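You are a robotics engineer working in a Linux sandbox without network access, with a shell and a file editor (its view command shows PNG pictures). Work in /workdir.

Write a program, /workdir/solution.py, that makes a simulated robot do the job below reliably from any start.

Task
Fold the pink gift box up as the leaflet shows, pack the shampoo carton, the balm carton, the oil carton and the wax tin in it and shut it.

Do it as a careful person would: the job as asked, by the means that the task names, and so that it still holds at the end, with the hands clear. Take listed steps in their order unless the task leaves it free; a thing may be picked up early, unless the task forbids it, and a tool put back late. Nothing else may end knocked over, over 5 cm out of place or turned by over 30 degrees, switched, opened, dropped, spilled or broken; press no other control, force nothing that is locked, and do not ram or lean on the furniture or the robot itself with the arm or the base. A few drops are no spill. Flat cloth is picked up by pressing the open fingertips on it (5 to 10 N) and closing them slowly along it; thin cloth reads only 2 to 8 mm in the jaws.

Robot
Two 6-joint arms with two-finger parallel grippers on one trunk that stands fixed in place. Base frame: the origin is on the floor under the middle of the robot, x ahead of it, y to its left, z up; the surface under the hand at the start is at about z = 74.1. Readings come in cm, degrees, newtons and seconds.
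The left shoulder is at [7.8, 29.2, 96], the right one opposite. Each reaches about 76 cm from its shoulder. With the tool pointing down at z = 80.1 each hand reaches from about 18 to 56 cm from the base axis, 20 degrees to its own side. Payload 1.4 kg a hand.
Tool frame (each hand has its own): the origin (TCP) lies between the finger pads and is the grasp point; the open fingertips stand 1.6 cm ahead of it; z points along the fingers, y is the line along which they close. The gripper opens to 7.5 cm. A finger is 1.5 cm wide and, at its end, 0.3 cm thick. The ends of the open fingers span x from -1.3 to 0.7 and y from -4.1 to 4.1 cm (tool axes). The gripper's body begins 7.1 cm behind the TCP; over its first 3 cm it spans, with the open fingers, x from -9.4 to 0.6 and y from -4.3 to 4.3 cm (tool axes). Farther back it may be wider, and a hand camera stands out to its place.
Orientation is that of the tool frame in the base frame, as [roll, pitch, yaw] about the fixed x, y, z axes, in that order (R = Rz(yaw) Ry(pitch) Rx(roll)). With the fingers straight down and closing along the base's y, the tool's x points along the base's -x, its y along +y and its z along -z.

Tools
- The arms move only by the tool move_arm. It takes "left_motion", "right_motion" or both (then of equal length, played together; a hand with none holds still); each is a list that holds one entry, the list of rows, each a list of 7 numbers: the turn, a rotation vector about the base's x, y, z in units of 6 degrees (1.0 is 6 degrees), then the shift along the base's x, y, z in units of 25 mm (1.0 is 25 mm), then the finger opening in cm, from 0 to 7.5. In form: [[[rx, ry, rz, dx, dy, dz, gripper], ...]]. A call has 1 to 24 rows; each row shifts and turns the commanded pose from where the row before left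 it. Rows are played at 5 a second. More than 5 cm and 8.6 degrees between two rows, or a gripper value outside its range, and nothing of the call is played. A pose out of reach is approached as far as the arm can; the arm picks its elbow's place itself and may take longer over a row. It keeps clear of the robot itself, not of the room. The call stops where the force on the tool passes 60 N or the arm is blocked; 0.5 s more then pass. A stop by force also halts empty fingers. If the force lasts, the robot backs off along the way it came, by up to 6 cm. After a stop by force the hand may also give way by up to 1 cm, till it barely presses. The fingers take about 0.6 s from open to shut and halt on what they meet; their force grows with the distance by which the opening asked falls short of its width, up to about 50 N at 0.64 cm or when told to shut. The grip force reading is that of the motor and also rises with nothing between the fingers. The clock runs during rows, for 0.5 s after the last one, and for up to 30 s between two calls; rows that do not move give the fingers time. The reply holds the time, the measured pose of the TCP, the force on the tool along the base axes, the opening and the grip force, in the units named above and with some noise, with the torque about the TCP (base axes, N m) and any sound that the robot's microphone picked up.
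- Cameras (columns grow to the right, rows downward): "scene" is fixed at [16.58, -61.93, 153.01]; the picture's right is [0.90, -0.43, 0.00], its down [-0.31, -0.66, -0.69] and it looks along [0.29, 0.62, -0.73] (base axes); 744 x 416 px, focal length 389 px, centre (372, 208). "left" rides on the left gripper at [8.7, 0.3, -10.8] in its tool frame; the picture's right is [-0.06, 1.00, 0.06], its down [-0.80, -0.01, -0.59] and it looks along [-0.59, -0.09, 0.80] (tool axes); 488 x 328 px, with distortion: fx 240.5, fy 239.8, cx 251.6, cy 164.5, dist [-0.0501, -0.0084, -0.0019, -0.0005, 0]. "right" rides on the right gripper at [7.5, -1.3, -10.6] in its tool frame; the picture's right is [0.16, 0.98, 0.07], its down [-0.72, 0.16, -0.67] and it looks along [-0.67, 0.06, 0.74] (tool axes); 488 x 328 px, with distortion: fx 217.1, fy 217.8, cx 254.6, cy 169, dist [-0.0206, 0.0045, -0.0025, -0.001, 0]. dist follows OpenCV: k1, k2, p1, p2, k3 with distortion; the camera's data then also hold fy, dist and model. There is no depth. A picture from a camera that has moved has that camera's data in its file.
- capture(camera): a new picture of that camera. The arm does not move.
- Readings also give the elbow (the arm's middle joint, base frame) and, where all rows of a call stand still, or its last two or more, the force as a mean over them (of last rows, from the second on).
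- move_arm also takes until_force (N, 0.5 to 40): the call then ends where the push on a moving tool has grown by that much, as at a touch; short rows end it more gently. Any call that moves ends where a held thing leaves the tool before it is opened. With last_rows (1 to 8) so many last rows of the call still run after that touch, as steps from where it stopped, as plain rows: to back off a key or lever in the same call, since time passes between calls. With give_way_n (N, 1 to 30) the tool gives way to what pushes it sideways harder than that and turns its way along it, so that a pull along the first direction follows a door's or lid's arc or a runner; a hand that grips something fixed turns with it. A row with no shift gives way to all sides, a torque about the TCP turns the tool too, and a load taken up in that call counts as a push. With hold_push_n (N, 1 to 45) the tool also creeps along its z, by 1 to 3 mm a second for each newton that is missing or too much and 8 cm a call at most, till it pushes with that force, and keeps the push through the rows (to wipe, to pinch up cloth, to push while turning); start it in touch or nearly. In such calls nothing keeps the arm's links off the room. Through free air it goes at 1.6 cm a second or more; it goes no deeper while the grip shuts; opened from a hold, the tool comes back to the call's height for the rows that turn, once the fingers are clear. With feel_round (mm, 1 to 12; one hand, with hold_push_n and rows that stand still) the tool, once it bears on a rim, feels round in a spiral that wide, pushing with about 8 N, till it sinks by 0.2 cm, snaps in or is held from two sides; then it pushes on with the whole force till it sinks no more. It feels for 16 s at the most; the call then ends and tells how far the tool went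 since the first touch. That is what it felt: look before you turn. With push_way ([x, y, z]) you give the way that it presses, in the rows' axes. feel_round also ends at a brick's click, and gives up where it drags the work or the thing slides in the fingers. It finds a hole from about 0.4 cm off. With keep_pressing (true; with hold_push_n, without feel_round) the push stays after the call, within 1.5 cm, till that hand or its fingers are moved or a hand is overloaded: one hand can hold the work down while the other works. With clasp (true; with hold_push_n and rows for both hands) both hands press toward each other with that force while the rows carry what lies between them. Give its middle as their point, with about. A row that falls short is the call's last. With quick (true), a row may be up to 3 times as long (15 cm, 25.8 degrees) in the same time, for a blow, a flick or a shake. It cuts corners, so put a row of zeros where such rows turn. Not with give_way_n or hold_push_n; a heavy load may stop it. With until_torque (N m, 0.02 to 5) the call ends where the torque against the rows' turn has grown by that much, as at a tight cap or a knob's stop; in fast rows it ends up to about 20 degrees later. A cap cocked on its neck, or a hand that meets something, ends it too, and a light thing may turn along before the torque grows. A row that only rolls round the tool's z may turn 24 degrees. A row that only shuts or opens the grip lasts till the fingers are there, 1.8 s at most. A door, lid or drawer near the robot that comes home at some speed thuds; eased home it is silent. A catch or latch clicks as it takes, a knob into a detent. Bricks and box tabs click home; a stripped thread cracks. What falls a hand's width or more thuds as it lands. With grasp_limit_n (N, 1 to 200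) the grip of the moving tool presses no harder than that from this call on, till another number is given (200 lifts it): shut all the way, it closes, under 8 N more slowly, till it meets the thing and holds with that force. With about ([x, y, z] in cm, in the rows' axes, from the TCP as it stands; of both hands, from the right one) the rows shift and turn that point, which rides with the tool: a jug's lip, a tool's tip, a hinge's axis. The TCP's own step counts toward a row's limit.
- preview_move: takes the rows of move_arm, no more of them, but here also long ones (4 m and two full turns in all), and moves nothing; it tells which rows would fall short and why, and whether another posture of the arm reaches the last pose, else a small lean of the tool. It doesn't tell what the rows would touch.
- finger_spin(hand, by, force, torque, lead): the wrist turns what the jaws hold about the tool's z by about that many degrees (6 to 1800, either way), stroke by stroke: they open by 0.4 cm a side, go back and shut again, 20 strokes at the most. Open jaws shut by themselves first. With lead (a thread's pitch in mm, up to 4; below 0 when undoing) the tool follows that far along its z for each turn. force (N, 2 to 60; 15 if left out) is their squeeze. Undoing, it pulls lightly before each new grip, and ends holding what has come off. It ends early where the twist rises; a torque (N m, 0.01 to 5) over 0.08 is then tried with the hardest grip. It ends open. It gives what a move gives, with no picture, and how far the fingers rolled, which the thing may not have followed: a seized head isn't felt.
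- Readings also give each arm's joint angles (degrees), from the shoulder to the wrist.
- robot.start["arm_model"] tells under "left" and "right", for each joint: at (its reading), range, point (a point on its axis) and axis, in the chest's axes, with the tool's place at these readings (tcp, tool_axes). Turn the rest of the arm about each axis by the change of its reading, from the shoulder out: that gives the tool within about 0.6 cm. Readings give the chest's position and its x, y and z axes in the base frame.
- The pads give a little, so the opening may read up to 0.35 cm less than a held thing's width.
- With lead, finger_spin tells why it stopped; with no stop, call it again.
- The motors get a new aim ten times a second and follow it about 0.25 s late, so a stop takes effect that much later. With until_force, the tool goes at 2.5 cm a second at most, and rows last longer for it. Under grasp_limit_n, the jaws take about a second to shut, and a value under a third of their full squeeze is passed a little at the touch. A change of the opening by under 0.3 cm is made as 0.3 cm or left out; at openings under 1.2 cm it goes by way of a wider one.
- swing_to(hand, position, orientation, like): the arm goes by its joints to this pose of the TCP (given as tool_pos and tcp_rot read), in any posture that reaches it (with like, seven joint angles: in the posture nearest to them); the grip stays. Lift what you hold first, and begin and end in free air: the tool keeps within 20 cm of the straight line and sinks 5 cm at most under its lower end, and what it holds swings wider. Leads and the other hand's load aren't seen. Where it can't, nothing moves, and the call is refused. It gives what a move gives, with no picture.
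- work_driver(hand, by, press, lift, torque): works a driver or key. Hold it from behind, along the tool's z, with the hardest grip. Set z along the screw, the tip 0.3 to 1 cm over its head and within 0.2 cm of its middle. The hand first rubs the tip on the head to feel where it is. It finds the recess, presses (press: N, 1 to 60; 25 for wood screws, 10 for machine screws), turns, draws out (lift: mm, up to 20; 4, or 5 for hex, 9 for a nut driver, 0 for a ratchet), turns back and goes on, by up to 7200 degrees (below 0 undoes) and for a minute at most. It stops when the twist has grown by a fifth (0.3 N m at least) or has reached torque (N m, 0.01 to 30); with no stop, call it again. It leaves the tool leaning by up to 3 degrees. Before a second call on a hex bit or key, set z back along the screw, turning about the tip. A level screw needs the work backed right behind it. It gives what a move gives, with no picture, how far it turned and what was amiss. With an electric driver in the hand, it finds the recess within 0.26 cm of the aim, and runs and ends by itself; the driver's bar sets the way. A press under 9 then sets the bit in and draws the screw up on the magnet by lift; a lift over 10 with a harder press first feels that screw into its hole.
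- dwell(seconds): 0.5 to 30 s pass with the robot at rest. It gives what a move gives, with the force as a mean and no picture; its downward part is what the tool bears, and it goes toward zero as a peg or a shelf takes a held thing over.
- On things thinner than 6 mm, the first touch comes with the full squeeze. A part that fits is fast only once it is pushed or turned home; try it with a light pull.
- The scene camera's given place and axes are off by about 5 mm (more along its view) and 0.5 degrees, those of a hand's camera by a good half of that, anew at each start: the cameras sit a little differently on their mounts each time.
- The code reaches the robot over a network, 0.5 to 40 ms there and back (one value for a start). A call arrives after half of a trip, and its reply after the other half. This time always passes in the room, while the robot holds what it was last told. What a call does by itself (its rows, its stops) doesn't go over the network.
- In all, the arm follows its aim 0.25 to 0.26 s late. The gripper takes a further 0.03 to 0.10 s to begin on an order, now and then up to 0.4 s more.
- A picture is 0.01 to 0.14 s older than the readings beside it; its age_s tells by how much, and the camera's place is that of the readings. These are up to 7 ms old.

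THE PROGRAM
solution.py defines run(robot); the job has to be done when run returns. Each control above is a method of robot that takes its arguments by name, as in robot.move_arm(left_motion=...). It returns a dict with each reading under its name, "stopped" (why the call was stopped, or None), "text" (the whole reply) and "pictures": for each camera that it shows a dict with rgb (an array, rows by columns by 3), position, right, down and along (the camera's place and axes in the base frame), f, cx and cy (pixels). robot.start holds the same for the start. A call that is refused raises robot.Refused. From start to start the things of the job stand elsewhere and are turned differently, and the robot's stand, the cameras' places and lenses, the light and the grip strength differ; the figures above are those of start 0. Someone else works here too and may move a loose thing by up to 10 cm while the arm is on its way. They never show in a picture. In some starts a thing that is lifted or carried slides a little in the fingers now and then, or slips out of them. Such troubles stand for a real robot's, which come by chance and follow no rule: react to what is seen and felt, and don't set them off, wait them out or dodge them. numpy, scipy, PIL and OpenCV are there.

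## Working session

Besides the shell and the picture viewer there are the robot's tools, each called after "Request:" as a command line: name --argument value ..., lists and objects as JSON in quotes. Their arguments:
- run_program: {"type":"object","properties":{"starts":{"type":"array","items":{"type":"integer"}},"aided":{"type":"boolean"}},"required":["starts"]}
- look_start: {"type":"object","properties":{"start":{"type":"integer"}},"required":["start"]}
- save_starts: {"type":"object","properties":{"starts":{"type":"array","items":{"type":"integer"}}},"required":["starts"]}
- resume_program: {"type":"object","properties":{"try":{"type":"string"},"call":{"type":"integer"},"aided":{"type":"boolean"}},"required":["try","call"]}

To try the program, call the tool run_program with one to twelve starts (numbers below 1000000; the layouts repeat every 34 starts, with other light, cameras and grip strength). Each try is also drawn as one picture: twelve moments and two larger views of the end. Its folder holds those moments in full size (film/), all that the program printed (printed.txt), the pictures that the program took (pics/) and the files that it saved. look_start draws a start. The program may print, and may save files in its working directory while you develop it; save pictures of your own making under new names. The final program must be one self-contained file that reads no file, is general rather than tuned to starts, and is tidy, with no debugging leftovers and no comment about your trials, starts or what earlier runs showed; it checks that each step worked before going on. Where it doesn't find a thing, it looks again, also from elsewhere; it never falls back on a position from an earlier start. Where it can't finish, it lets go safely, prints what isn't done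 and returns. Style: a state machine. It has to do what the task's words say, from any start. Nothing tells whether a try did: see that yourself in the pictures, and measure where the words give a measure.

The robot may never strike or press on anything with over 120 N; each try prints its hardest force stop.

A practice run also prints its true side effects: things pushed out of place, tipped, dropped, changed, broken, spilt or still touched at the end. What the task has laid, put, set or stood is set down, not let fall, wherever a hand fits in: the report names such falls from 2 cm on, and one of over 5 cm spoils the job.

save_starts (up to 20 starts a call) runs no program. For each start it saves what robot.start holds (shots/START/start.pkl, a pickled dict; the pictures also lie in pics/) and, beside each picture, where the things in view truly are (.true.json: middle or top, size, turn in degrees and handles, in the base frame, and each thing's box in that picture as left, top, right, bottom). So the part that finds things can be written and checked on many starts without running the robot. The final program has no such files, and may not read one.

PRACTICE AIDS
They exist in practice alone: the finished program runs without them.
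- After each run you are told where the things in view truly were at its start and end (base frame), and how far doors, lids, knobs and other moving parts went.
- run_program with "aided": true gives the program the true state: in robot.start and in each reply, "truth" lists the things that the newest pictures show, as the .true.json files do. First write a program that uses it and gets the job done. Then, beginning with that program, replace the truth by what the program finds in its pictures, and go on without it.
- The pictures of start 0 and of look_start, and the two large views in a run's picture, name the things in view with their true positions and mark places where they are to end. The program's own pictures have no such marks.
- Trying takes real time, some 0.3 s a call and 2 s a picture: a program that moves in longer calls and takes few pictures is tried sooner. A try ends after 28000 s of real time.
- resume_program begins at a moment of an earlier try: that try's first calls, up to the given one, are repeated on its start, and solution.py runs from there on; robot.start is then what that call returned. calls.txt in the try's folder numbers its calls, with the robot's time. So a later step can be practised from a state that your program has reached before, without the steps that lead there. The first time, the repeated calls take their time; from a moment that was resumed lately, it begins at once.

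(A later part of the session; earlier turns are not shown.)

```bash
cd /workdir && cat src/g_fold.py
```

```text
# ---------------------------------------------------------------- folding

OUTER, INNER = 1, -1


def fingertip(lean, across):
    """The lowest point of a fingertip when the hand leans so far toward its camera."""
    return np.array([0.475 * np.sign(lean) - 0.075, across, 1.6])


class Stance(namedtuple("Stance", "world hand crease along turn lean")):
    """A hand that closes across a crease. Places are given as x (out from the crease) and z (over the table)."""

    def frame(self):
        return self.world.box() @ crease_frame(self.crease)

    def point(self, finger, grip):
        return fingertip(self.lean, -np.sign(self.turn) * finger * grip / 2)

    def step(self, x, z, tilt, grip, finger=OUTER, force=(0, 0)):
        """A positive tilt raises the outer finger."""
        F, point = self.frame(), self.point(finger, grip)
        R = F[:3, :3] @ rot(EY, -tilt) @ rot(EZ, self.turn) @ DOWN @ rot(EY, -self.lean)
        return Step(tool_at(R, apply(F, (x, self.along, z)), point), grip, F[:3, :3] @ (force[0], 0, force[1]), point)

    def where(self, arm, finger=OUTER):
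        return apply(inv(self.frame()) @ arm.place(), self.point(finger, arm.width))[::2]

    def as_aimed(self, arm):
        """This stance, at that place along the crease where the arm aims now."""
        return self._replace(along=apply(inv(self.frame()) @ arm.aimed(), self.point(0, 0))[1])

    def polar(self, panel, y):
        """How far from the crease, and at which angle, this place on a panel's middle line now is."""
        x, _, z = apply(inv(self.frame()) @ self.world.poses()[panel], (0, y, MID))
        return np.hypot(x, z - MID), heading((x, z - MID))

    def astride(self, z, grip):
        """The fingertips at this height on either side of the standing wall."""
        return self.step(-0.35 if self.crease == "front" else 4 * cos(self.world.angle(self.crease)), z, 0, grip, 0)

    def pinch(self, x, tilt, width, press, squeeze=0.0):
        """The inner finger presses on the card at x, and the jaws are told to shut to less than this width."""
        return self.step(x, BOARD, tilt, width, INNER, (0, -press))._replace(grip=width - squeeze)

    def on_corner(self):
        """This stance, turned so that the outer fingertip's lowest corner is the first to meet the card's edge."""
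        return self._replace(turn=self.turn - 5 * np.sign(self.turn * self.lean))

    def pin(self, x, tilt, width, press):
        """A pinch that also draws the card a little inward."""
        return self.step(x, BOARD, tilt, width, INNER, (-0.1 * press, -press))

    def pry(self, arm, turn, inward, press):
        """A turn about the inner fingertip from where the hand is, which leaves no twist in the wrist."""
        F, T, point = self.frame()[:3, :3], arm.place(), self.point(INNER, arm.width)
        return Step(tool_at(rot(F[:, 1], -turn) @ T[:3, :3], apply(T, point), point), arm.grip, F @ (-inward, 0, -press), point)

    def bend(self, x, radius, angle, press):
        """A pinch whose outer fingertip is behind a flap at this angle, so far from its crease."""
        across = behind(radius, angle) - (x, BOARD)
        step = self.step(x, BOARD, heading(across), norm(across), INNER, (-np.interp(angle, (115, 150), (0, 0.3 * press)), -press))
        return step._replace(point=self.point(np.interp(angle, (110, 160), (-1, 0)), step.grip))

    def scoop(self, length, angle, push=0.0, overlap=1.8):
        """The slanted outer finger under the edge of a flap at this angle, and later behind it."""
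        steep = max(angle, 65)
        x, z = behind(length, angle) - overlap * ray(steep)
        inward = -np.interp(steep - angle, (0, 25), (0, push))
        return self.step(x, max(z, 0.1), -25, 3.0, force=(inward * cos(angle), inward * sin(angle)))

    def heave(self, length, angle, push=0.0):
        """The slanted, shut fingers under the lid or the back wall, and 2 cm past this place on it."""
        tilt = np.interp(angle, (5, 20, 48, 76), (-40, -62, -62, -40))
        steep = max(angle, 106 + tilt)
        x, z = behind(length, angle) - 2 * ray(steep)
        return self.step(x, max(z, 0.3), tilt, 0.2, INNER, (-push * sin(angle), push * cos(angle)))

    def lower(self, angle, push=0.0, brace=0.0):
        """The inner finger on the lid, at this angle to the upright back wall; the outer one closes in behind the wall."""
        place = behind(5.6, 90 + angle) + (0, WALL)
        across = (np.interp(angle, (40, 64), (2.5, MID)), 3.8) - place
        return self.step(*place, max(heading(across), -40), min(norm(across), WIDE), INNER,
                         (-brace - push * cos(angle), -push * sin(angle)))

    def tuck(self, lid, flap, push=0.0, down=0.0):
        """From the front, the shut fingertips on the face of the lid's flap, when lid and flap are at these angles."""
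        T = self.world.poses(changes={"back": 88, "lid": lid + 2, "flap": flap})["flap"]
        x, _, z = apply(inv(self.frame()) @ T, PANELS["flap"].crease + (0, 2.8, -0.3))
        return self.step(x, z, -40, 0.2, INNER, (-push, -push * cos(lid) - down))

    def stop(self, x, z, down=0.0):
        """The shut fingertips before the front wall, slanted out of the lid's way."""
        return self.step(x, z, -32, 0.2, INNER, (0, -down))

    def flush(self, rise, down=0.0):
        """The outer fingertip over the rim, and the inner one over the shut lid."""
        return self.step(-0.4, TOP + rise, 0, 1.8, OUTER, (0, -down))

    def clamp(self, wall, tilt, grip, radius=WALL - 0.25, down=0.0):
        """The jaws over the inner wall and the rim, with their tips on the front wall when that is at this angle."""
        return self.step(*(radius * ray(wall) + (0, MID)), tilt, grip, 0, (0, -down))

    def sweep(self, wall, over, push=0.0, outside=0.0):
        """The inner fingertip low on the inner wall, at this angle to the front wall at that; the outer one trails."""
        x, z = WALL * ray(wall) + 0.66 * ray(wall + 62) + behind(1.0, wall + over)
        return self.step(x + outside, max(z, 4.3), -42, 4.6, INNER, (-push, 0))

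    def prop(self, wall):
        """The outer fingertip behind the front wall at this angle, and the inner one on the inner wall."""
        return self.step(*behind(3.1, wall), -42, 4.0)

    def roll(self, over, down):
        """The outer fingertip on the upright front wall, and the inner one on the inner wall at this angle to it."""
        outer = np.array([MID, np.interp(over, (90, 150), (2.7, 2.0))])
        across = outer - (-0.5, WALL + 0.3) - behind(3.3, 88 + over)
        return self.step(*outer, min(heading(across), 0), norm(across), OUTER, (-4, -down))

    def sleeve(self, z, grip, down=0.0, tilt=0):
        """The jaws over the upright front wall, down to this height. A tilt draws the inner wall downward."""
        slant = (WALL - z) * sin(0.7 * tilt)
        return self.step(MID + slant, z, tilt, max(grip, 1 + slant), OUTER, (0, -down))._replace(grip=grip)


def behind(radius, angle):
    """The place on the outer face of a flap at this angle, so far from its crease."""
    return np.array([radius * cos(angle) + MID * sin(angle), MID + radius * sin(angle) - MID * cos(angle)])


class Astride(namedtuple("Astride", "world hand ear turn skew lean")):
    """A hand astride a side wall at an ear. Places are given from the ear's crease: inward, and along the wall."""

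    def step(self, finger, inward, along, z, grip, tilt=0, force=(0, 0)):
        """That finger's leading corner at this place; a tilt lowers the outer finger."""
        box, signs = self.world.box(), -np.sign(PANELS[self.ear].crease) * (1, 1, 0)
        R = rot(EY, -signs[0] * tilt) @ rot(EZ, self.turn + self.skew) @ DOWN @ rot(EY, -self.lean)
        point = fingertip(0.5 - self.fin_leads(), -finger * np.sign(R[0, 1]) * signs[0] * grip / 2)
        place = signs * (inward - HALF_X, along - 7.82, 0) + z * EZ
        return Step(box @ tool_at(R, place, point), grip, box[:3, :3] @ (signs * (*force, 0)), point)

    def fin_leads(self):
        return int(self.turn * PANELS[self.ear].crease[1] < 0)

    def poke(self, angle, push=0.0):
        """The outer fingertip low behind the ear, where it does not tip the side wall."""
        inward, along = 4.4 * sin(angle), -4.4 * cos(angle)
        return self.step(OUTER, inward, along, 1.3, np.clip(2.8 - inward, 3.5, WIDE), 18,
                         (push * cos(angle), push * sin(angle)))

    def swing(self, angle, push=0.0, outside=1.6):
        """The inner finger behind the ear's top edge, and the other one so far outside the wall."""
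        lead = 2.5 * np.tan(RAD * (42 - self.lean if self.fin_leads() else self.lean))
        inward, along = 3.5 * sin(angle) - MID * cos(angle), -3.5 * cos(angle) - MID * sin(angle)
        return self.step(INNER, inward, along - lead, 2.2, inward + outside, 0, (push * cos(angle), push * sin(angle)))


class Hold(namedtuple("Hold", "world hand place turn lean grip")):
    """Fingertips that press the box to the table."""

    def step(self, force=(0, 0, 0)):
        box, point = self.world.box(), fingertip(self.lean, 0)
        R = box[:3, :3] @ rot(EZ, self.turn) @ DOWN @ rot(EY, -self.lean)
        return Step(tool_at(R, apply(box, self.place), point), self.grip, force, point)


def flap_length(name):
    outline = PANELS[name].outline
    return apply(inv(crease_frame(name)), np.column_stack([outline, np.zeros(len(outline))]))[:, 0].max()


class Folder(Packer):
    """The ways of bending the card."""

    slips = 0   # how often a flat flap's edge has slipped off the finger

    def stances(self, crease, alongs, leans=(-12, -3, 4, 12, 19, 26)):
        for hand, along, turn, lean in itertools.product(HANDS, alongs, (90, -90), leans):
            yield 0.02 * abs(lean - 4) + 0.06 * abs(along - alongs[0]), Stance(self.world, hand, crease, along, turn, lean)

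    def holds(self, places, blocks=(), z=BOARD, grip=6.0, leans=(-20, 3, 20, 35), force=22):
        """Ranked ways of pressing on the box at these places, of which the first is liked best."""
        options = []
        for hand, place, turn, lean in itertools.product(HANDS, places, range(0, 360, 30), leans):
            hold = Hold(self.world, hand, (*place, z), turn, lean, grip)
            options.append((0.05 * norm(np.subtract(place, places[0])) + 0.012 * abs(lean), hand,
                            [hold.step(-force * EZ), hold.step().raised(7.5 - z)], hold))
        return self.rank(options, self.standing() + list(blocks))

    def rim_holds(self, xs, force):
        """Ranked ways of pressing on the rolled front wall, with the fingertips lying across it."""
        holds = self.holds([(x, -7.75) for x in xs], z=TOP, grip=0.3, leans=(0,), force=force)
        return [option for option in holds if abs(sin(option[4].turn)) > 0.4]

    def press(self, hold, force):
        arm = self.arms[hold.hand]
        arm.settle(hold.step().raised(1))
        if arm.miss(hold.step())[2] > 1.8:
            raise Setback("something is in the way of the holding hand")
        arm.go(hold.step(), hold.step(-force * EZ))
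        self.world.loosen_box(0.3, 1)

    def release(self, hold):
        arm = self.arms[hold.hand]
        arm.relax()
        self.lift(hold.hand)
        self.world.loosen_box(0.8, 2)

    def take_hold(self, hold, hand, step, force):
        """One hand holds the box down, and the other waits over its first step."""
        self.travel(**{hold.hand: self.over(hold.step()), hand: self.over(step)})
        self.look_again()
        self.press(hold, force)

    def look_again(self, cameras=CAMERAS):
        """A look that also makes sure that the box still is where the step was planned for."""
        before = self.world.x[:2].copy()
        self.look(cameras)
        if self.world.match < 0.6:
            self.inspect(cameras)
        if norm(self.world.x[:2] - before) > 2.5:
            raise Setback("the box has been moved")

    def track(self, place):
        """The panels' poses as the box goes straight to this place (x, y, yaw), with the lid laid flat."""
        track = []
        for between in np.linspace(self.world.x[World.PLACE], place, 6):
            with self.world.box_at(between):
                track.append(self.world.poses(changes={name: 0 for name in NAMES if "back" in lineage(name)}))
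        return track

    def pushed(self, track):
        """Each good that lies in the box's track, with the place to which the box would push it."""
        for good in list(self.world.goods.values()):
            gaps = [min(block_distance(good.dots() - 2 * EZ, *block).min() for block in panel_blocks(poses)) for poses in track]
            met = np.less(gaps, min(gaps[0] - 0.2, 1.0))
            if met.any():
                yield good, apply(track[-1]["floor"] @ inv(track[met.argmax() - 1]["floor"]), good.place())

    def toll(self, place):
        """What speaks against bringing the box to this place: goods in the way, or the leaflet."""
        track = self.track(place)
        gaps = [min(self.off_leaflet(corners_of(block)).min() for block in panel_blocks(poses)) for poses in track]
        if min(gaps) < min(gaps[0] - 0.2, 1.0):
            return np.inf
        return sum(2 + 0.5 * norm(end - good.place()) for good, end in self.pushed(track))

    def put_aside(self, good, track):
        """Moves a good out of the box's track, if a hand can take it; tells whether it did."""
        ease, grasp = self.best(self.grasps(good, 1.6))
        if ease > -6:
            self.pick(good, grasp)
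            self.set_down(self.arms[grasp.hand], [block for poses in track[1::2] for block in panel_blocks(poses)])
        return ease > -6

    def move_box(self, place):
        """Brings the box to this place, after putting aside the goods that it would cover, or push far or toward the edge."""
        track = self.track(place)
        met = list(self.pushed(track))
        for good, end in met:
            if self.world.angle("back") > 5 or self.inland(end) < 7 or norm(end - good.place()) > 7:
                self.put_aside(good, track)
        (self.drag if self.handles() else self.slide)(place)
        if met:
            self.seek_goods([good.name for good, _ in met])

    def clear_for(self, plan, enough):
        """Puts aside a good that hinders the plan, if that would be good enough with none about; tells whether it did."""
        world = self.world
        with world.without(KINDS):
            free = plan()[0]
        for name, good in list(world.goods.items()) if free > enough else ():
            with world.without(set(KINDS) - {name}):
                hinders = plan()[0] < free - 1.5
            if hinders and self.put_aside(good, []):
                self.seek_goods([name])
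                return True
        return False

    def berths(self, least):
        """Places between the arms, so far behind the table's edge at least, to which the box could be brought."""
        world, berths = self.world, []
< truncated lines 284-367 >
...       for between in np.linspace(world.x[World.PLACE], place, 5):
            with world.box_at(between):
                path.append(stance.astride(3.0, 0))
        arm.go(*path, speed=0.7, rest=1)
        box = arm.place() @ grasp
        world.x[World.PLACE] = *box[:2, 3], here[2] + wrap(heading(box[:, 0]) - here[2])
        world.loosen_box(1, 5)
        arm.relax()
        arm.go(arm.here()._replace(grip=3.5), grasp_limit_n=200)
        self.lift(stance.hand)
        self.look()

    def straddle(self, stance, x, press):
        """Presses the inner finger on the card at x, and tells at which tilt the outer one just leaves the table."""
        arm, lowest = self.arms[stance.hand], np.inf
        arm.glide(stance.step(x, 2.5, -5, WIDE, INNER))
        self.look([stance.hand])
        arm.settle(stance.step(x, 1.2, -5, WIDE, INNER))
        arm.go(stance.pinch(x, -5, WIDE, 0), stance.pinch(x, -5, WIDE, 5), speed=0.3)
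        for tilt in range(-5, 4):
            arm.go(stance.pin(x, tilt, WIDE, press), speed=0.5)
            lowest = min(lowest, stance.where(arm)[1])
            if stance.where(arm)[1] > lowest + 0.15:
                break
        return tilt - (stance.where(arm)[1] - lowest) / WIDE / RAD

    def crack(self, stance, length, rise):
        """Lifts a flat flap's edge by friction, so far that its crease gives. After slips it presses and draws harder."""
        arm, stance = self.arms[stance.hand], stance.on_corner()
        press, draw = ((33, 4), (36, 7), (39, 10))[min(self.slips, 2)]
        x = length - 7.1 + 0.3 * (self.slips % 4 == 3)
        level = self.straddle(stance, x, press) - 0.3
        arm.go(stance.pin(x, level, WIDE, press))
        arm.go(stance.pin(x, level, 7, press)._replace(grip=6.1), rest=3, grasp_limit_n=0.45 * press)
        low = stance.where(arm)[1]
        for turns in range(18):
            inward = np.clip(draw + 8 * (stance.where(arm, INNER)[0] - x + 0.2), 2, draw)
            arm.nip()
            arm.go(*[stance.pry(arm, turn, inward, press) for turn in (0.3, 1.5, 2.7)])
            press -= turns > 6
            if stance.where(arm)[1] > low + rise or turns > 1 and arm.squeeze < 1.5 or arm.width < length + 0.3:
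                break
        arm.go(stance.pry(arm, 0, 0, 25)._replace(grip=min(arm.width + 1, WIDE)))
        self.let_go(stance, stance.where(arm, INNER)[0], heading(stance.where(arm) - stance.where(arm, INNER)))

    def let_go(self, stance, x, tilt):
        self.arms[stance.hand].glide(stance.pinch(x, tilt, WIDE, 0), stance.step(x + 0.3, 2.5, 26, WIDE, INNER),
                                     speed=1.5, grasp_limit_n=200)
        self.world.loosen_box(0.5, 2)

    def gauge(self, stance, step=None):
        """Looks from here and from over the inner side of the crease, or the step, since one view can't tell a flap's angle."""
        arm, first = self.arms[stance.hand], self.picture(stance.hand)
        arm.glide(step or stance.step(max(stance.where(arm, INNER)[0], -3), 3, 0, WIDE, INNER))
        self.inspect([stance.hand, "scene"], [first])
        if self.world.match < 0.35:
            raise Setback("the box does not look as it should")

    def ratchet(self, stance, length, top, press=24):
        """Takes a flap whose edge is off the table as far over as one pinch can."""
        arm, start = self.arms[stance.hand], self.world.angle(stance.crease)
        edge = behind(length, start)
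        x = max(max(edge[0], 0.3) + 0.5 - WIDE, -length - 0.8)
        level = np.interp(edge[1], (1, 2, 4), (-4, -1, 5))
        radius = min(length - 1.2, 0.15 - 0.5 * x)

        def on_edge(angle, tilt):
            return (behind(length, angle) - (x, BOARD)) @ (cos(tilt), sin(tilt))

        arm.settle(stance.step(x, 1.1, level, WIDE, INNER))
        arm.go(stance.pinch(x, level, WIDE, 0), stance.pinch(x, level, WIDE, press))
        if start < 70:
            arm.go(stance.pinch(x, level, 6.9, press, 0.8), rest=2, grasp_limit_n=0.45 * press)
            for tilt in (14, 28):
                width = arm.width - 0.6
                arm.go(stance.pinch(x, tilt, width, press, min(1.2, width - on_edge(110, 28))), speed=0.5)
            while on_edge(105, 28) < arm.width < width - 0.5:
                width = arm.width - 0.5
                arm.go(stance.pinch(x, 28, width, press, 0.8), speed=0.5, rest=1)
        if start >= 70 or arm.width < on_edge(100, 28):
            path = [stance.bend(x, radius, angle, press) for angle in np.linspace(100, top if radius > 1.9 else 120, 6)]
            arm.go(*path, speed=0.5, rest=1, grasp_limit_n=0.7 * press)
            arm.go(*path[::-1], speed=0.5)
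        arm.go(stance.pinch(x, 20, WIDE, press), speed=0.5, grasp_limit_n=200)
        self.let_go(stance, x, 20)

    def flap_options(self, name, alongs, length=None, whole=True):
        """Ranked stances for lifting a flap's edge and, if whole, for working it right over."""
        length, back = length or flap_length(name), self.world.angle("back")
        return self.rank([(cost + 2 * (not -5 < s.lean < 22), s.hand, [
            s.step(length - 7, 7, 0, WIDE, INNER), s.pin(length - 7.1, -5, WIDE, 33), s.pin(length - 7, 26, 6.5, 27)]
            + whole * [s.bend(-length - 0.8, 0.55 + length / 2, angle, 24) for angle in (126, 170)]
            + ([self.on_lid(s, back).raised(3)] if back > 5 else []), s)
            for cost, s in self.stances(name, alongs)], self.standing(but="back" if "lid" in lineage(name) else name))

    def with_lid(self, step, back):
        """A step over the flat lid, carried along to where the back wall is at this angle and the lid in proportion."""
        world = self.world
        place = apply(inv(world.box()) @ step.T, step.point)
        lid = world.poses(changes={"back": back, "lid": world.angle("lid") * back / max(world.angle("back"), 1)})["lid"]
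        return step._replace(T=tool_at(step.T[:3, :3], apply(lid, place), step.point))

    def on_lid(self, stance, back):
        """The inner finger over its place on the lid, when the back wall is at this angle."""
        return self.with_lid(stance.step(flap_length(stance.crease) - 7, 2.5, -4.4, WIDE, INNER), back).raised(back / 12)

    def lid_stroke(self, stance):
        """The shut fingertips' way from before the raised lid to where it lies on the table."""
        return [self.with_lid(stance.step(-4.5, BOARD + 6 * share ** 2, 0, 0.2), share * self.world.angle("back"))
                for share in np.linspace(1, 0, 6)]

    def bear_down(self, stance):
        """Brings the springy lid down near the table with the inner finger."""
        world = self.world
        self.arms[stance.hand].glide(*[self.on_lid(stance, back) for back in np.linspace(world.angle("back"), 0, 4)], speed=1.2)
        for name in ("back", "lid"):
            world.expect(name, min(world.angle(name), 6), 4)

    def ear_stance(self, name):
        end = np.sign(PANELS[name].crease[1])
        places = [(x, -end * y) for x in (0, -4, 4) for y in (3, 10.5, 16)]

        def plan():
            options = []
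            for hand, turn, skew, lean in itertools.product(HANDS, (90, -90), (0, -12, 12), (16, 26, 36)):
                s = Astride(self.world, hand, name, turn, skew, lean)
                steps = [s.poke(-45).raised(6), s.poke(-45), s.poke(100, 2), s.swing(30), s.swing(90, 2), s.swing(180)]
                options.append((0.1 * abs(skew) + 0.04 * (36 - lean), hand, steps, s))
            return self.choose(self.rank(options, self.loose(), self.standing()), self.holds(places))

        return self.arrange(plan)

    def poke_ear(self, stance):
        arm, start = self.arms[stance.hand], min(self.world.angle(stance.ear) - 24, -42)
        arm.glide(stance.poke(start).raised(5))
        self.look([stance.hand])
        arm.settle(stance.poke(start))
        arm.go(*[stance.poke(angle, 2) for angle in np.linspace(start + 20, 80, 6)], speed=0.6)
        arm.go(*[stance.poke(angle) for angle in (50, 20)])

    def turn_ear(self, stance, top):
        """Swings an ear in, and pinches it toward its side wall up to the top angle."""
        arm, start = self.arms[stance.hand], self.world.angle(stance.ear) - 25
        arm.glide(stance.swing(start).raised(4))
        self.look([stance.hand])
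        arm.settle(stance.swing(start))
        arm.go(*[stance.swing(angle, 1.5) for angle in np.linspace(start, 110, 5)], stance.swing(130, 1.5, 0.5), speed=0.6)
        arm.go(stance.swing(145, 0, 0.1), stance.swing(top, 0, 0.1), speed=0.3, rest=2, grasp_limit_n=25)
        arm.go(stance.swing(135, 0, 0.1), *[stance.swing(angle) for angle in (110, 90, 70)], speed=0.6, grasp_limit_n=200)

    def front_stance(self):
        def plan():
            works = self.rank([(cost, s.hand, [s.scoop(11, 0).raised(11), s.scoop(11, 0), s.scoop(9.7, 95), s.clamp(20, -35, 0, down=15),
                                               s.clamp(0, 26, 0, down=18), s.sweep(20, 55, 0, 2), s.prop(90), s.sleeve(1, 1, 14),
                                               s.sleeve(10, 3)], s)
                               for cost, s in self.stances("front", (0, -2, 2))], self.loose(), self.standing("front"))
            return self.choose(works, self.holds([(x, y) for x in (0, -3, 3) for y in (3.5, 5)]))

        return self.arrange(plan, 7, -7.5)

    def scoop_front(self, stance):
        """Gets a finger under the lifted front edge, and raises the three front panels by it."""
        arm, length = self.arms[stance.hand], stance.polar("inner", -17.9)[0]
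        arm.settle(stance.scoop(11.2, 0).raised(0.5))
        arm.go(stance.step(10.6, 0, -25, 3, force=(0, -2)))
        arm.follow([stance.scoop(length, angle, 4) for angle in range(6, 99)], 1, 8, 1.3)

    def curl_front(self, stance):
        """Clamps the inner wall and the rim and turns them together, since a stiff rim would keep the tabs from going home."""
        arm, radius = self.arms[stance.hand], WALL
        arm.go(stance.scoop(9.7, 70), stance.clamp(52, -35, 3.5, 7.5), stance.clamp(45, -35, 3, radius), speed=0.8)
        for grip in (2.5, 1.5):
            radius += WALL - 0.25 - norm(stance.where(arm, 0) - (0, MID))
            arm.go(stance.clamp(45, -35, grip, radius), speed=0.4, rest=1)
        arm.go(stance.clamp(45, -35, 0, radius), speed=0.3, rest=3, grasp_limit_n=35)
        if not 0.13 < arm.width < 0.9:
            raise Setback("the front wall did not come up")
        arm.follow([stance.clamp(wall, -35, 0) for wall in range(45, 2, -1)], 4, 18)
        arm.go(*[stance.clamp(0, tilt, 0, down=18) for tilt in (-20, 0, 26)], speed=0.5, rest=1)
        arm.go(stance.clamp(25, 22, 0), stance.clamp(55, 22, 0), speed=0.6)
        arm.go(stance.clamp(38, 5, 3.5), stance.step(3.2, 10.5, 0, 3.5, 0), grasp_limit_n=200)

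    def roll_front(self, stance):
        """Pushes the front wall upright by the inner wall, and rolls that over the ears and down."""
        arm, wall, over = self.arms[stance.hand], min(self.world.angle("front"), 55), min(self.front_roll(), 95)
        arm.glide(self.over(stance.sweep(wall, over, outside=2.2)))
        arm.settle(stance.sweep(wall, over, outside=2.2))
        arm.go(stance.sweep(wall, over), *[stance.sweep(angle, over + 8, 3) for angle in np.linspace(wall + 8, 70, 4)], speed=0.6)
        arm.follow([stance.prop(angle) for angle in range(42, 92)], 3, 8)
        for over, down in ((95, 2), (115, 5), (135, 8), (152, 8)):
            arm.go(stance.roll(over, down), speed=0.3, rest=1, grasp_limit_n=20)

    def front_roll(self):
        return self.world.angle("rim") + self.world.angle("inner")

    def seat_front(self, stance):
        """Pinches the rolled wall shut. The tabs drag on the floor, less with each pinch, and then drop into the slots."""
        arm = self.arms[stance.hand]
        for squeeze in (30, 45, 50, 50, 50):
            arm.go(stance.sleeve(0.9, 3.0, 2), speed=0.4, rest=1)
            if stance.where(arm)[1] > 3.4:
                break
            arm.go(stance.sleeve(1.1, 0), speed=0.25, rest=4, grasp_limit_n=squeeze)
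            if arm.width < 0.98 or self.tabs_clicked():
                break
        shut = 0.5 < arm.width < 1.3 and stance.where(arm)[1] < 3.4
        for tilt in (0, 7, 14, 20):
            if shut and not self.tabs_clicked():
                arm.go(stance.sleeve(1.1, 0.3 * (tilt == 0), 5, tilt), speed=0.3, rest=2, grasp_limit_n=22)
        arm.go(stance.sleeve(1.1, max(arm.width, 2.5), 2), speed=0.2, rest=1)
        arm.relax()
        arm.go(stance.step(0.75, max(stance.where(arm)[1], 1.8), 0, 6.8), speed=0.5, grasp_limit_n=200)
        if not shut:
            raise Setback("the front wall did not roll over")

    def press_tabs(self, x, most):
        """Presses on the rolled wall from above, ever harder, till the tabs click."""
        hold, = self.arrange(lambda: self.best(self.rim_holds([x], 28)))
        arm = self.arms[hold.hand]
        self.alone(hold.hand, hold.step())
        self.look([hold.hand])
        self.press(hold, 10)
        for force in range(14, most + 1, 4):
            _, across, above = arm.miss(hold.step()) @ self.world.box()[:3, :3]
            if not self.tabs_clicked() and above > -0.7 and abs(across) < 0.55:
                arm.go(hold.step(-force * EZ), speed=0.3, rest=2)
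        self.release(hold)
        self.inspect()

    def tabs_clicked(self):
        return sum(arm.clicks for arm in self.arms.values()) >= 2

    def lid_options(self, length, last):
        return self.rank([(cost + 0.3 * abs(s.along), s.hand, [
            s.heave(length + 3, 0).raised(7), *[s.heave(length, angle) for angle in (0, 20, 48)], s.heave(8.8, 30), s.heave(8.8, 102),
            *[s.lower(angle, angle / 9) for angle in (30, 66, 90) if angle <= last]], s)
            for cost, s in self.stances("back", (0, -2, 2), (-12, 4, 20, 35))], self.loose(), self.standing("back"))

    def raise_lid(self, stance, panel, y):
        """Lifts the lid by its far end, slides in under it, and pushes it close to its hinge till the back wall stands."""
        arm, (length, start) = self.arms[stance.hand], stance.polar(panel, y)
        outside = stance.heave(max(length, stance.polar("flap", 32)[0]) + 3.3, min(start, 40) - 3)
        arm.glide(self.over(outside))
        arm.settle(outside.raised(0.5))
        arm.go(outside._replace(force=-2 * EZ), speed=0.3)
        clear = arm.miss(outside)[2] + 0.25   # slanted fingertips would jam on the table
        if clear > 1.5:
            raise Setback("something is in the way behind the lid")
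        arm.go(outside.raised(clear), *[stance.heave(length - 0.6, angle).raised(clear)
                                        for angle in np.linspace(min(start, 40) + 1, 48, 10)], speed=0.7)
        arm.go(stance.heave(14, 40), stance.heave(8.8, 30), speed=0.8)
        arm.go(*[stance.heave(8.8, angle, 2.5) for angle in np.linspace(40, 102, 7)], speed=0.5, rest=1)
        self.world.loosen_box(0.6, 2)
        self.look(doubts={"back": (12, 92), "lid": (8, 64)})
```

```bash
cd /workdir && cat f.sh; cat c.sh; grep -n "^#\|!!" runs/105_start6/printed.txt | cut -c1-230 | head -45
```

```text
#!/bin/bash
sed 's/  */ /g; s/\[ /[/g; s/ \]/]/g' $(ls -d /workdir/runs/${1}* | awk '{print length, $0}' | sort -n | head -1 | cut -d' ' -f2)/full.txt | sed -n "/look#$2 /,/look#$3 /p" | cut -c1-140
# c.sh RUN pattern nth : the log of that crack
awk -v k=$3 -v p="$2" '$0 ~ " crack .*"p{n++} n==k' runs/$1/full.txt | awk '/look#/{l++} l==1' | tail -n +${4:-3} | head -n ${5:-11} | cut -c5-100 | tr -s ' ' | sed 's/\[ /[/g'; echo
```

```bash
cd /workdir && cat src/d_world.py
```

```text
# ---------------------------------------------------------------- what is known

class World:
    """A Kalman filter over the box's pose, its crease angles, and the errors of the arms and cameras."""

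    BOX = np.arange(4)                                  # x, y, table height, yaw
    PLACE = np.array([0, 1, 3])
    CREASE = {name: 3 + i for i, name in enumerate(NAMES) if i}
    OFFSET = {"left": np.arange(18, 24), "right": np.arange(24, 30)}
    PLAY = {"left": np.arange(30, 36), "right": np.arange(36, 42)}
    MOUNT = {"left": np.arange(42, 48), "right": np.arange(48, 54), "scene": np.arange(54, 60)}
    BASE = {"left": np.arange(60, 66), "right": np.arange(66, 72)}
    PLAY_SD = np.array([0.2, 0.2, 0.22, 0.3, 0.3, 0.25])

    def __init__(self, mounts):
        self.mounts = mounts
        self.x, sd, ties = np.zeros(72), np.full(72, 0.1), np.eye(72)
        self.x[2] = 74.0
        sd[self.BOX] = 2, 2, 0.9, 4
        sd[self.MOUNT["scene"]] = 0.5, 0.5, 0.9, 0.5, 0.5, 0.5
        for hand in HANDS:
            offset, base = self.OFFSET[hand], self.BASE[hand]
            sd[offset], sd[base] = (0.45, 0.4, 0.5, 3.2, 1.4, 2.8), (0.3, 0.35, 0.35, 0.25, 0.3, 0.1)
            sd[self.PLAY[hand]] = self.PLAY_SD
            sd[self.MOUNT[hand]] = 0.25, 0.25, 0.4, 0.3, 0.3, 0.3
            self.x[offset[1]], self.x[base[4]] = 0.85, -0.85   # the shoulder's axis leans back
            ties[base[0], offset[3]] = 0.39                    # the fingertips read about right whatever the wrist's error
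        self.P = ties @ np.diag(sd ** 2) @ ties.T
        self.table, self.depth = pose(p=(20, 0, 0)), 40.0   # the table's near edge, and how far it is free behind that
        self.goods, self.packed = {}, {}                    # loose goods in the base frame, packed ones in the box's
        self.match = 0.0                                    # the share of the box's outline that the last look bore out

    def box(self, x=None):
        x = self.x if x is None else x
        return pose(rot(EZ, x[3]), x[:3])

    @contextmanager
    def box_at(self, place):
        """Imagines the box at another place (x, y, yaw)."""
        here = self.x[self.PLACE]
        self.x[self.PLACE] = place
        try:
            yield
        finally:
            self.x[self.PLACE] = here

    @contextmanager
    def without(self, names):
        """Imagines these loose goods gone."""
        goods, self.goods = self.goods, {name: good for name, good in self.goods.items() if name not in names}
        try:
            yield
        finally:
            self.goods = goods

    def angle(self, name):
        return self.x[self.CREASE[name]]

    def poses(self, x=None, changes=()):
        x = self.x if x is None else x
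        return folded(self.box(x), {**{name: x[i] for name, i in self.CREASE.items()}, **dict(changes)})

    def joint_error(self, hand, q, x=None):
        """By how much the unloaded joints truly differ from their readings."""
        x = self.x if x is None else x
        error = x[self.OFFSET[hand]] + x[self.PLAY[hand]]
        error[3:5] -= 0.9 * sin(q[1] + q[2] + q[3] - 180), 0.55 * sin(q[4] - 90)
        return error

    def base(self, hand, x=None):
        """The small move that takes an arm from its nominal mount to its true one."""
        x = self.x if x is None else x
        T = nudge(x[self.BASE[hand]])
        T[:3, 3] += SHOULDER[hand] - T[:3, :3] @ SHOULDER[hand]
        return T

    def eye(self, view, x=None):
        x = self.x if x is None else x
        T = view.T
        if view.camera in HANDS:
            q = view.read + view.bend + self.joint_error(view.camera, view.read, x)
            T = self.base(view.camera, x) @ fk(view.camera, q) @ self.mounts[view.camera]
        return T @ nudge(x[self.MOUNT[view.camera]])

    def expect(self, name, angle, sd=0.1):
        i = self.CREASE[name]
        self.x[i], self.P[i, :], self.P[:, i] = angle, 0, 0
        self.P[i, i] = sd ** 2

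    def loosen_box(self, shift, turn):
        self.P[self.PLACE, self.PLACE] += shift ** 2, shift ** 2, turn ** 2

    def arm_moved(self, hand, degrees, load):
        i, keep = self.PLAY[hand], 0.95 * np.exp(-degrees / 40)
        self.x[i] *= keep
        self.P[i, :] *= keep
        self.P[:, i] *= keep
        self.P[i, i] += (1 - keep ** 2) * (self.PLAY_SD + 0.06 * abs(load)) ** 2
        self.loosen_arm(hand, 0.07 * np.sqrt(1 - keep))

    def loosen_arm(self, hand, cm):
        i = self.BASE[hand][:3]
        self.P[i, i] += cm ** 2

    def measure(self, J, miss, sd):
        gain = self.P @ J.T @ np.linalg.inv(J @ self.P @ J.T + np.eye(len(J)) * sd ** 2)
        self.x = self.x + gain @ miss
        self.P = self.P - gain @ J @ self.P

    def find_box(self, views, yaws):
        """Puts the box where its shape best covers the pink in the views; tells how well it does (1 at best)."""
        maps, best = [], (-np.inf,)
        for view in views:
            px, seen = view.table_pixels(self.eye(view), self.x[2])
            maps.append(np.float32(seen * (2.0 * sample(view.tinted(PINK), px) - 1)))
        share = 1 / np.maximum(np.sum(np.abs(maps), 0), 1)
        for yaw in yaws:
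            poses, score = self.poses(np.r_[self.x[:3], yaw, self.x[4:]]), 0
            for view, evidence in zip(views, maps):
                eye, shape = self.eye(view)[:3, 3] - self.x[:3], np.zeros((145, 145), np.float32)
                for name, T in poses.items():
                    rays = apply(T, np.insert(PANELS[name].outline, 2, MID, 1)) - self.x[:3] - eye
                    shadow = eye[:2] - rays[:, :2] * eye[2] / np.minimum(rays[:, 2:], -1)
                    cv2.fillPoly(shape, [np.rint(shadow / CELL + 72).astype(np.int32)], 1)
                rim = cv2.dilate(shape, np.ones((9, 9))) - shape
                score = score + cv2.filter2D(evidence * share, -1, 0.5 * (shape / shape.sum() - rim / rim.sum()),
                                             borderType=cv2.BORDER_CONSTANT)
            best = max(best, (score.max(), *GRID.reshape(-1, 3)[score.argmax(), :2], yaw))
        self.x[self.PLACE] = best[1:]
        self.loosen_box(1.5, 4)
        return best[0]

    def find_table(self, views):
        """Finds the table's near edge as the longest straight line before the blank."""
        evidence = np.zeros(GRID.shape[:2], np.float32)
        for view in views:
            px, seen = view.table_pixels(self.eye(view), self.x[2])
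            seen = cv2.erode(np.uint8(seen & (sample(view.pink, px) < 25) & ~TRUNK), np.ones((3, 5)))
            shade = cv2.blur(np.log(sample(view.rgb, px) + 10), (1, 3))
            change = norm(np.roll(shade, 1, 1) - np.roll(shade, -1, 1))
            grey = np.roll(np.ptp(shade, axis=2), -3, 1) < 0.2
            evidence += np.clip(change / 0.15 - 0.3, 0, 1) * seen * grey
        blank, y, best = apply(self.box(), EDGE_PLACE), GRID[:, :1, 1], (-np.inf,)
        for turn in np.arange(-15, 15.1, 0.5):
            depths = blank @ rot(EZ, turn)[:, 0]
            edges = depths.min() - np.arange(-10, 17, CELL)
            x = (edges - y * sin(turn)) / cos(turn)
            lengths = sample(evidence, (np.stack(np.broadcast_arrays(x, y), -1) - GRID[0, 0, :2]) / CELL).sum(0)
            best = max(best, (lengths.max(), turn, edges[lengths.argmax()], depths.max()))
        _, turn, edge, farthest = best
        middle = apply(self.box(), (0, 7, 0)) @ rot(EZ, turn)[:, 1]
        self.table, self.depth = pose(rot(EZ, turn)) @ pose(p=(edge, middle, 0)), farthest + 4 - edge

    def sight_fingers(self, view, grip):
        """Corrects a hand camera's mount by where its picture shows the two fingertips."""
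        i, J, miss = self.MOUNT[view.camera], [], []
        for finger in (1, -1):
            def corners(six):
                return view.project(self.mounts[view.camera] @ nudge(six), blade_corners(finger, grip))
            px = corners(self.x[i])
            origin = np.rint(px[0]).astype(int) - (14, 8)
            shape = np.full((28 * 8, 29 * 8), 255, np.uint8)
            cv2.fillConvexPoly(shape, cv2.convexHull(np.rint((px - origin) * 8 + 3.5).astype(np.int32)), 0)
            shape = cv2.GaussianBlur(cv2.resize(shape, (29, 28), interpolation=cv2.INTER_AREA), (0, 0), 1)
            window = view.bright[origin[1] - 16:origin[1] + 44, origin[0] - 16:origin[0] + 45]
            match = cv2.matchTemplate(np.minimum(window, np.percentile(window, 60)), shape.astype(np.float32),
                                      cv2.TM_CCOEFF_NORMED)
            _, best, _, at = cv2.minMaxLoc(cv2.resize(match, None, fx=5, fy=5, interpolation=cv2.INTER_CUBIC))
            if best < 0.9:
                return False
            rows = np.zeros((2, len(self.x)))
            rows[:, i] = np.transpose([(corners(self.x[i] + 0.01 * u)[0] - px[0]) / 0.01 for u in np.eye(6)])
            J.append(rows)
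            miss.append((np.array(at) - 2) / 5 - 16)
        self.measure(np.vstack(J), np.concatenate(miss), 0.6)
        return True

    def edge_jacobian(self, view, x, eye, poses, edges):
        """How each edge sample moves along its normal with each unknown."""
        local = apply(inv(eye), edges.place)
        grad_local = np.stack([((view.lens(local + 0.01 * u) - edges.px) * edges.normal).sum(1) / 0.01
                               for u in np.eye(3)], 1)
        grad = grad_local @ eye[:3, :3].T

        def turned(axes, points):
            return RAD * (np.cross(edges.place, grad) @ axes.T - grad @ np.cross(axes, points).T)

        J = np.zeros((len(grad), len(x)))
        axes = np.array([EZ] + [poses[name][:3, :3] @ PANELS[name].axis for name in NAMES[1:]])
        points = np.array([apply(poses[name], PANELS[name].crease) for name in NAMES])
        J[:, 3:18] = turned(axes, points) * CARRIES[:, edges.panel].T
        J[:, :3] = grad
        J[:, self.MOUNT[view.camera]] = -np.hstack([grad_local, RAD * np.cross(local, grad_local)])
        if view.camera in HANDS:
            hand = view.camera
            axes, points = joint_axes(hand, view.read + self.joint_error(hand, view.read, x))
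            J[:, self.OFFSET[hand]] = J[:, self.PLAY[hand]] = -turned(axes, apply(self.base(hand, x), points))
            J[:, self.BASE[hand]] = -np.hstack([grad, turned(np.eye(3), SHOULDER[hand])])
        return J

    def fit(self, views, start, skip=()):
        """The estimate and its covariance that best match the edges in these views, but for the skipped panels."""
        counts = ~CARRIES[[NAMES.index(names.split("&")[0]) for names in skip]].any(0)
        x, prior = start.copy(), np.linalg.inv(self.P)
        H = prior
        for share in (1, 0.65, 0.4, 0.25, 0.14, 0.07, 0, 0):
            poses, parts = self.poses(x), []
            for view in views:
                eye = self.eye(view, x)
                edges = visible_edges(view, eye, poses)
                if len(edges.px) < 8:
                    continue
                J = self.edge_jacobian(view, x, eye, poses, edges)
                reach = np.maximum(1.5, share * np.minimum(1.5 * np.sqrt(((J @ self.P) * J).sum(1)), 24))
                miss, found = find_edges(view, edges, reach)
                parts.append((J, miss, reach, found * counts[edges.panel] * np.minimum(edges.length / 12, 0.7)))
            if not parts:
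                break
            J, miss, reach, weight = map(np.concatenate, zip(*parts))
            step = np.zeros(len(x))
            for narrow in (1, 0.7, 0.5):
                w = weight / (1 + ((miss - J @ step) / (narrow * reach + 0.5)) ** 2) ** 2
                w /= np.maximum(1, 0.3 * reach) ** 2
                H = prior + J.T @ (J * w[:, None])
                step = np.linalg.solve(H, J.T @ (w * miss) - prior @ (x - start))
            x += step
        P = np.linalg.inv(H)
        return x, (P + P.T) / 2

    def support(self, views, x, slack, creases):
        """The length of cut edges, and creases if asked, (pixels) that the views bear out, and the length they should."""
        poses, hit, due = self.poses(x), 0.0, 0.0
        for view in views:
            edges = visible_edges(view, self.eye(view, x), poses)
            if len(edges.px):
                (miss, found), length = find_edges(view, edges, slack), edges.length * (creases | ~edges.scored)
                hit, due = hit + length @ (found * np.exp(-0.5 * (miss / slack) ** 2)), due + length.sum()
        return hit, due

    def merits(self, views, x, guesses, slack):
        """How well the views bear out each guess at the creases. The edges are looked at for the likelier ones only."""
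        guesses = np.array([[guess.get(name, x[i]) for name, i in self.CREASE.items()] for guess in guesses])
        xs = [np.r_[x[:4], guess, x[18:]] for guess in guesses]
        foldings, merits = [self.poses(guess) for guess in xs], np.full(len(xs), -np.inf)
        areas = sum(likeness(view, self.eye(view, x), foldings) for view in views) - 0.25 * abs(guesses - self.x[4:18]).sum(1)
        for k in np.argsort(-areas)[:40]:
            hit, due = self.support(views, xs[k], slack, True)
            merits[k] = areas[k] + hit - 0.4 * due
        return merits

    def scan(self, views, x, doubts):
        """The best few guesses at the doubtful creases, each within its range."""
        grid = np.array(list(itertools.product(*[np.arange(low, high + 1, 2 + len(doubts)) for low, high in doubts.values()])))
        guesses = [{name: angle for names, angle in zip(doubts, row) for name in names.split("&")} for row in grid]
        merits = self.merits(views, x, guesses, 2.5)
        for _ in range(3):
            best = merits.argmax()
            merits[abs(grid - grid[best]).max(1) < 13] = -np.inf
            yield guesses[best]

    def observe(self, views, doubts):
        """Takes in the views, and tells what share of the box's outline they bear out."""
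        creases = [i for i in self.CREASE.values() if self.P[i, i] > 0.02]
        self.P[creases, creases] += 4
        best, fits = self.fit(views, self.x, doubts), []
        if doubts:
            for guess in self.scan(views, best[0], doubts):
                start = self.x.copy()
                for name, angle in guess.items():
                    self.expect(name, self.angle(name), 2 + len(guess))
                    start[self.CREASE[name]] = angle
                fits.append(self.fit(views, start))
            best = max(fits, key=lambda fit: self.merits(views, fit[0], [{}], 1.5)[0])
        self.x, self.P = best
        hit, due = self.support(views, self.x, 1.5, False)
        return hit / (due + 1)

    def update(self, views, doubts):
        """Like observe; but if the box is not where it was, doubts the arms too, and then searches for it anew."""
        x, P = self.x.copy(), self.P.copy()
        self.match = self.observe(views, doubts)
        for far, enough in ((False, 0.72), (True, 0.6 * (len(views) > 1))):
            if self.match < enough:
                first, self.x, self.P = (self.x, self.P, self.match), x.copy(), P.copy()
                if far:
                    self.find_box(views, self.x[3] + np.arange(-45, 46, 3))
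                else:
                    self.loosen_box(0.6, 1.5)
                    for hand in {view.camera for view in views} - {"scene"}:
                        self.loosen_arm(hand, 0.8)
                self.match = self.observe(views, doubts)
                if self.match <= first[2] + 0.1:
                    self.x, self.P, self.match = first
```

```bash
cd /workdir && grep "look#" runs/105_start6/full.txt | sed 's/  */ /g' | cut -c1-200 | sed -n 14,40p
```

```text
 look#13 c164 ls 0.91 [-0.2 -0. -0.1 -0.1] s-:27/22
 look#14 c177 ls 0.90 [-0.1 -0.1 -0.1 -0.1] s-:33/29
 look#15 c190 ls 0.92 [-0.2 -0. -0.2 -0. ] s-:60/57
 look#16 c200 lrs 0.87 [-0. -0.1 -0.2 0.4] be-:0/0 s-:56/57 fe-:0/0
 look#17 c205 lrs 0.77 [-0.1 -0.1 -0.2 0.3] be-:3/0 s-:97/57 fe-:0/0
 look#18 c208 lrs 0.76 [-0.1 -0. -0.2 0.4] s-:97/57
 look#19 c213 lrs 0.77 [-0. -0.1 -0.2 0.4] s-:97/57
 look#20 c235 ls 0.89 [-0. -0.1 -0.2 0.4] s-:98/57
 look#21 c244 lrs 0.68 [-0.2 -0.1 -0.2 -0.6] s-:97/47
 look#22 c247 lrs 0.69 [-0.2 -0. -0.2 -0.6] s-:97/47
 look#23 c250 ls 0.75 [-0.4 0. -0.2 -1. ] s-:97/47
 look#24 c259 lrs 0.77 [-0.2 -0. -0.2 -0.5] s-:96/44
 look#25 c262 ls 0.64 [-0.2 -0. -0.2 -0.5] s-:96/44
 look#26 c271 lrs 0.65 [-0.3 0. -0.2 -0.9] s-:94/44
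 look#27 c276 lrs 0.57 [-0.2 0. -0.2 -0.7] s-:84/44
 look#28 c279 lrs 0.57 [-0.2 0. -0.2 -0.6] be-:-6/0 s-:85/44 fe-:-5/-1
 look#29 c281 r 0.33 [-0.1 0.2 -0.2 -2.3] be-:-7/0 s-:87/44
 look#30 c308 rs 0.45 [-0.4 0.1 -0.2 -1.2] be-:-6/0 s-:95/44 s+:97/1
 look#31 c314 lrs 0.58 [-0.5 0.1 -0.2 -1.2] be-:-6/0 s-:96/44 s+:97/1
 look#32 c317 lrs 0.60 [-0.5 0.1 -0.2 -1.2] be-:-5/0 s-:96/44 s+:98/1 fe+:-58/0
 look#33 c323 r 0.28 [-0.5 0.3 -0.2 -1.2] be-:-5/0 s-:99/44 s+:98/1 fe+:-57/0
 look#34 c330 lrs 0.50 [-0.5 0.2 -0.2 -0.5] s-:96/44 s+:100/1 fe+:-42/0
 look#35 c335 lrs 0.62 [-0.5 0.2 -0.2 -0.5] s-:95/44 s+:96/1 fe+:-49/0
 look#36 c339 lrs 0.61 [-0.5 0.2 -0.2 -0.6] s-:95/44 s+:96/1 fe+:-51/0
 look#37 c343 r 0.31 [-0.5 0.1 -0.2 -1.6] s-:99/44 s+:95/1 fe+:-52/0
 look#38 c350 lrs 0.52 [-0.6 0.2 -0.2 -0.9] s-:96/44 s+:94/1 fe+:-39/0
 look#39 c355 lrs 0.65 [-0.6 0.2 -0.2 -0.8] s-:95/44 s+:97/1 fe+:-38/0
```

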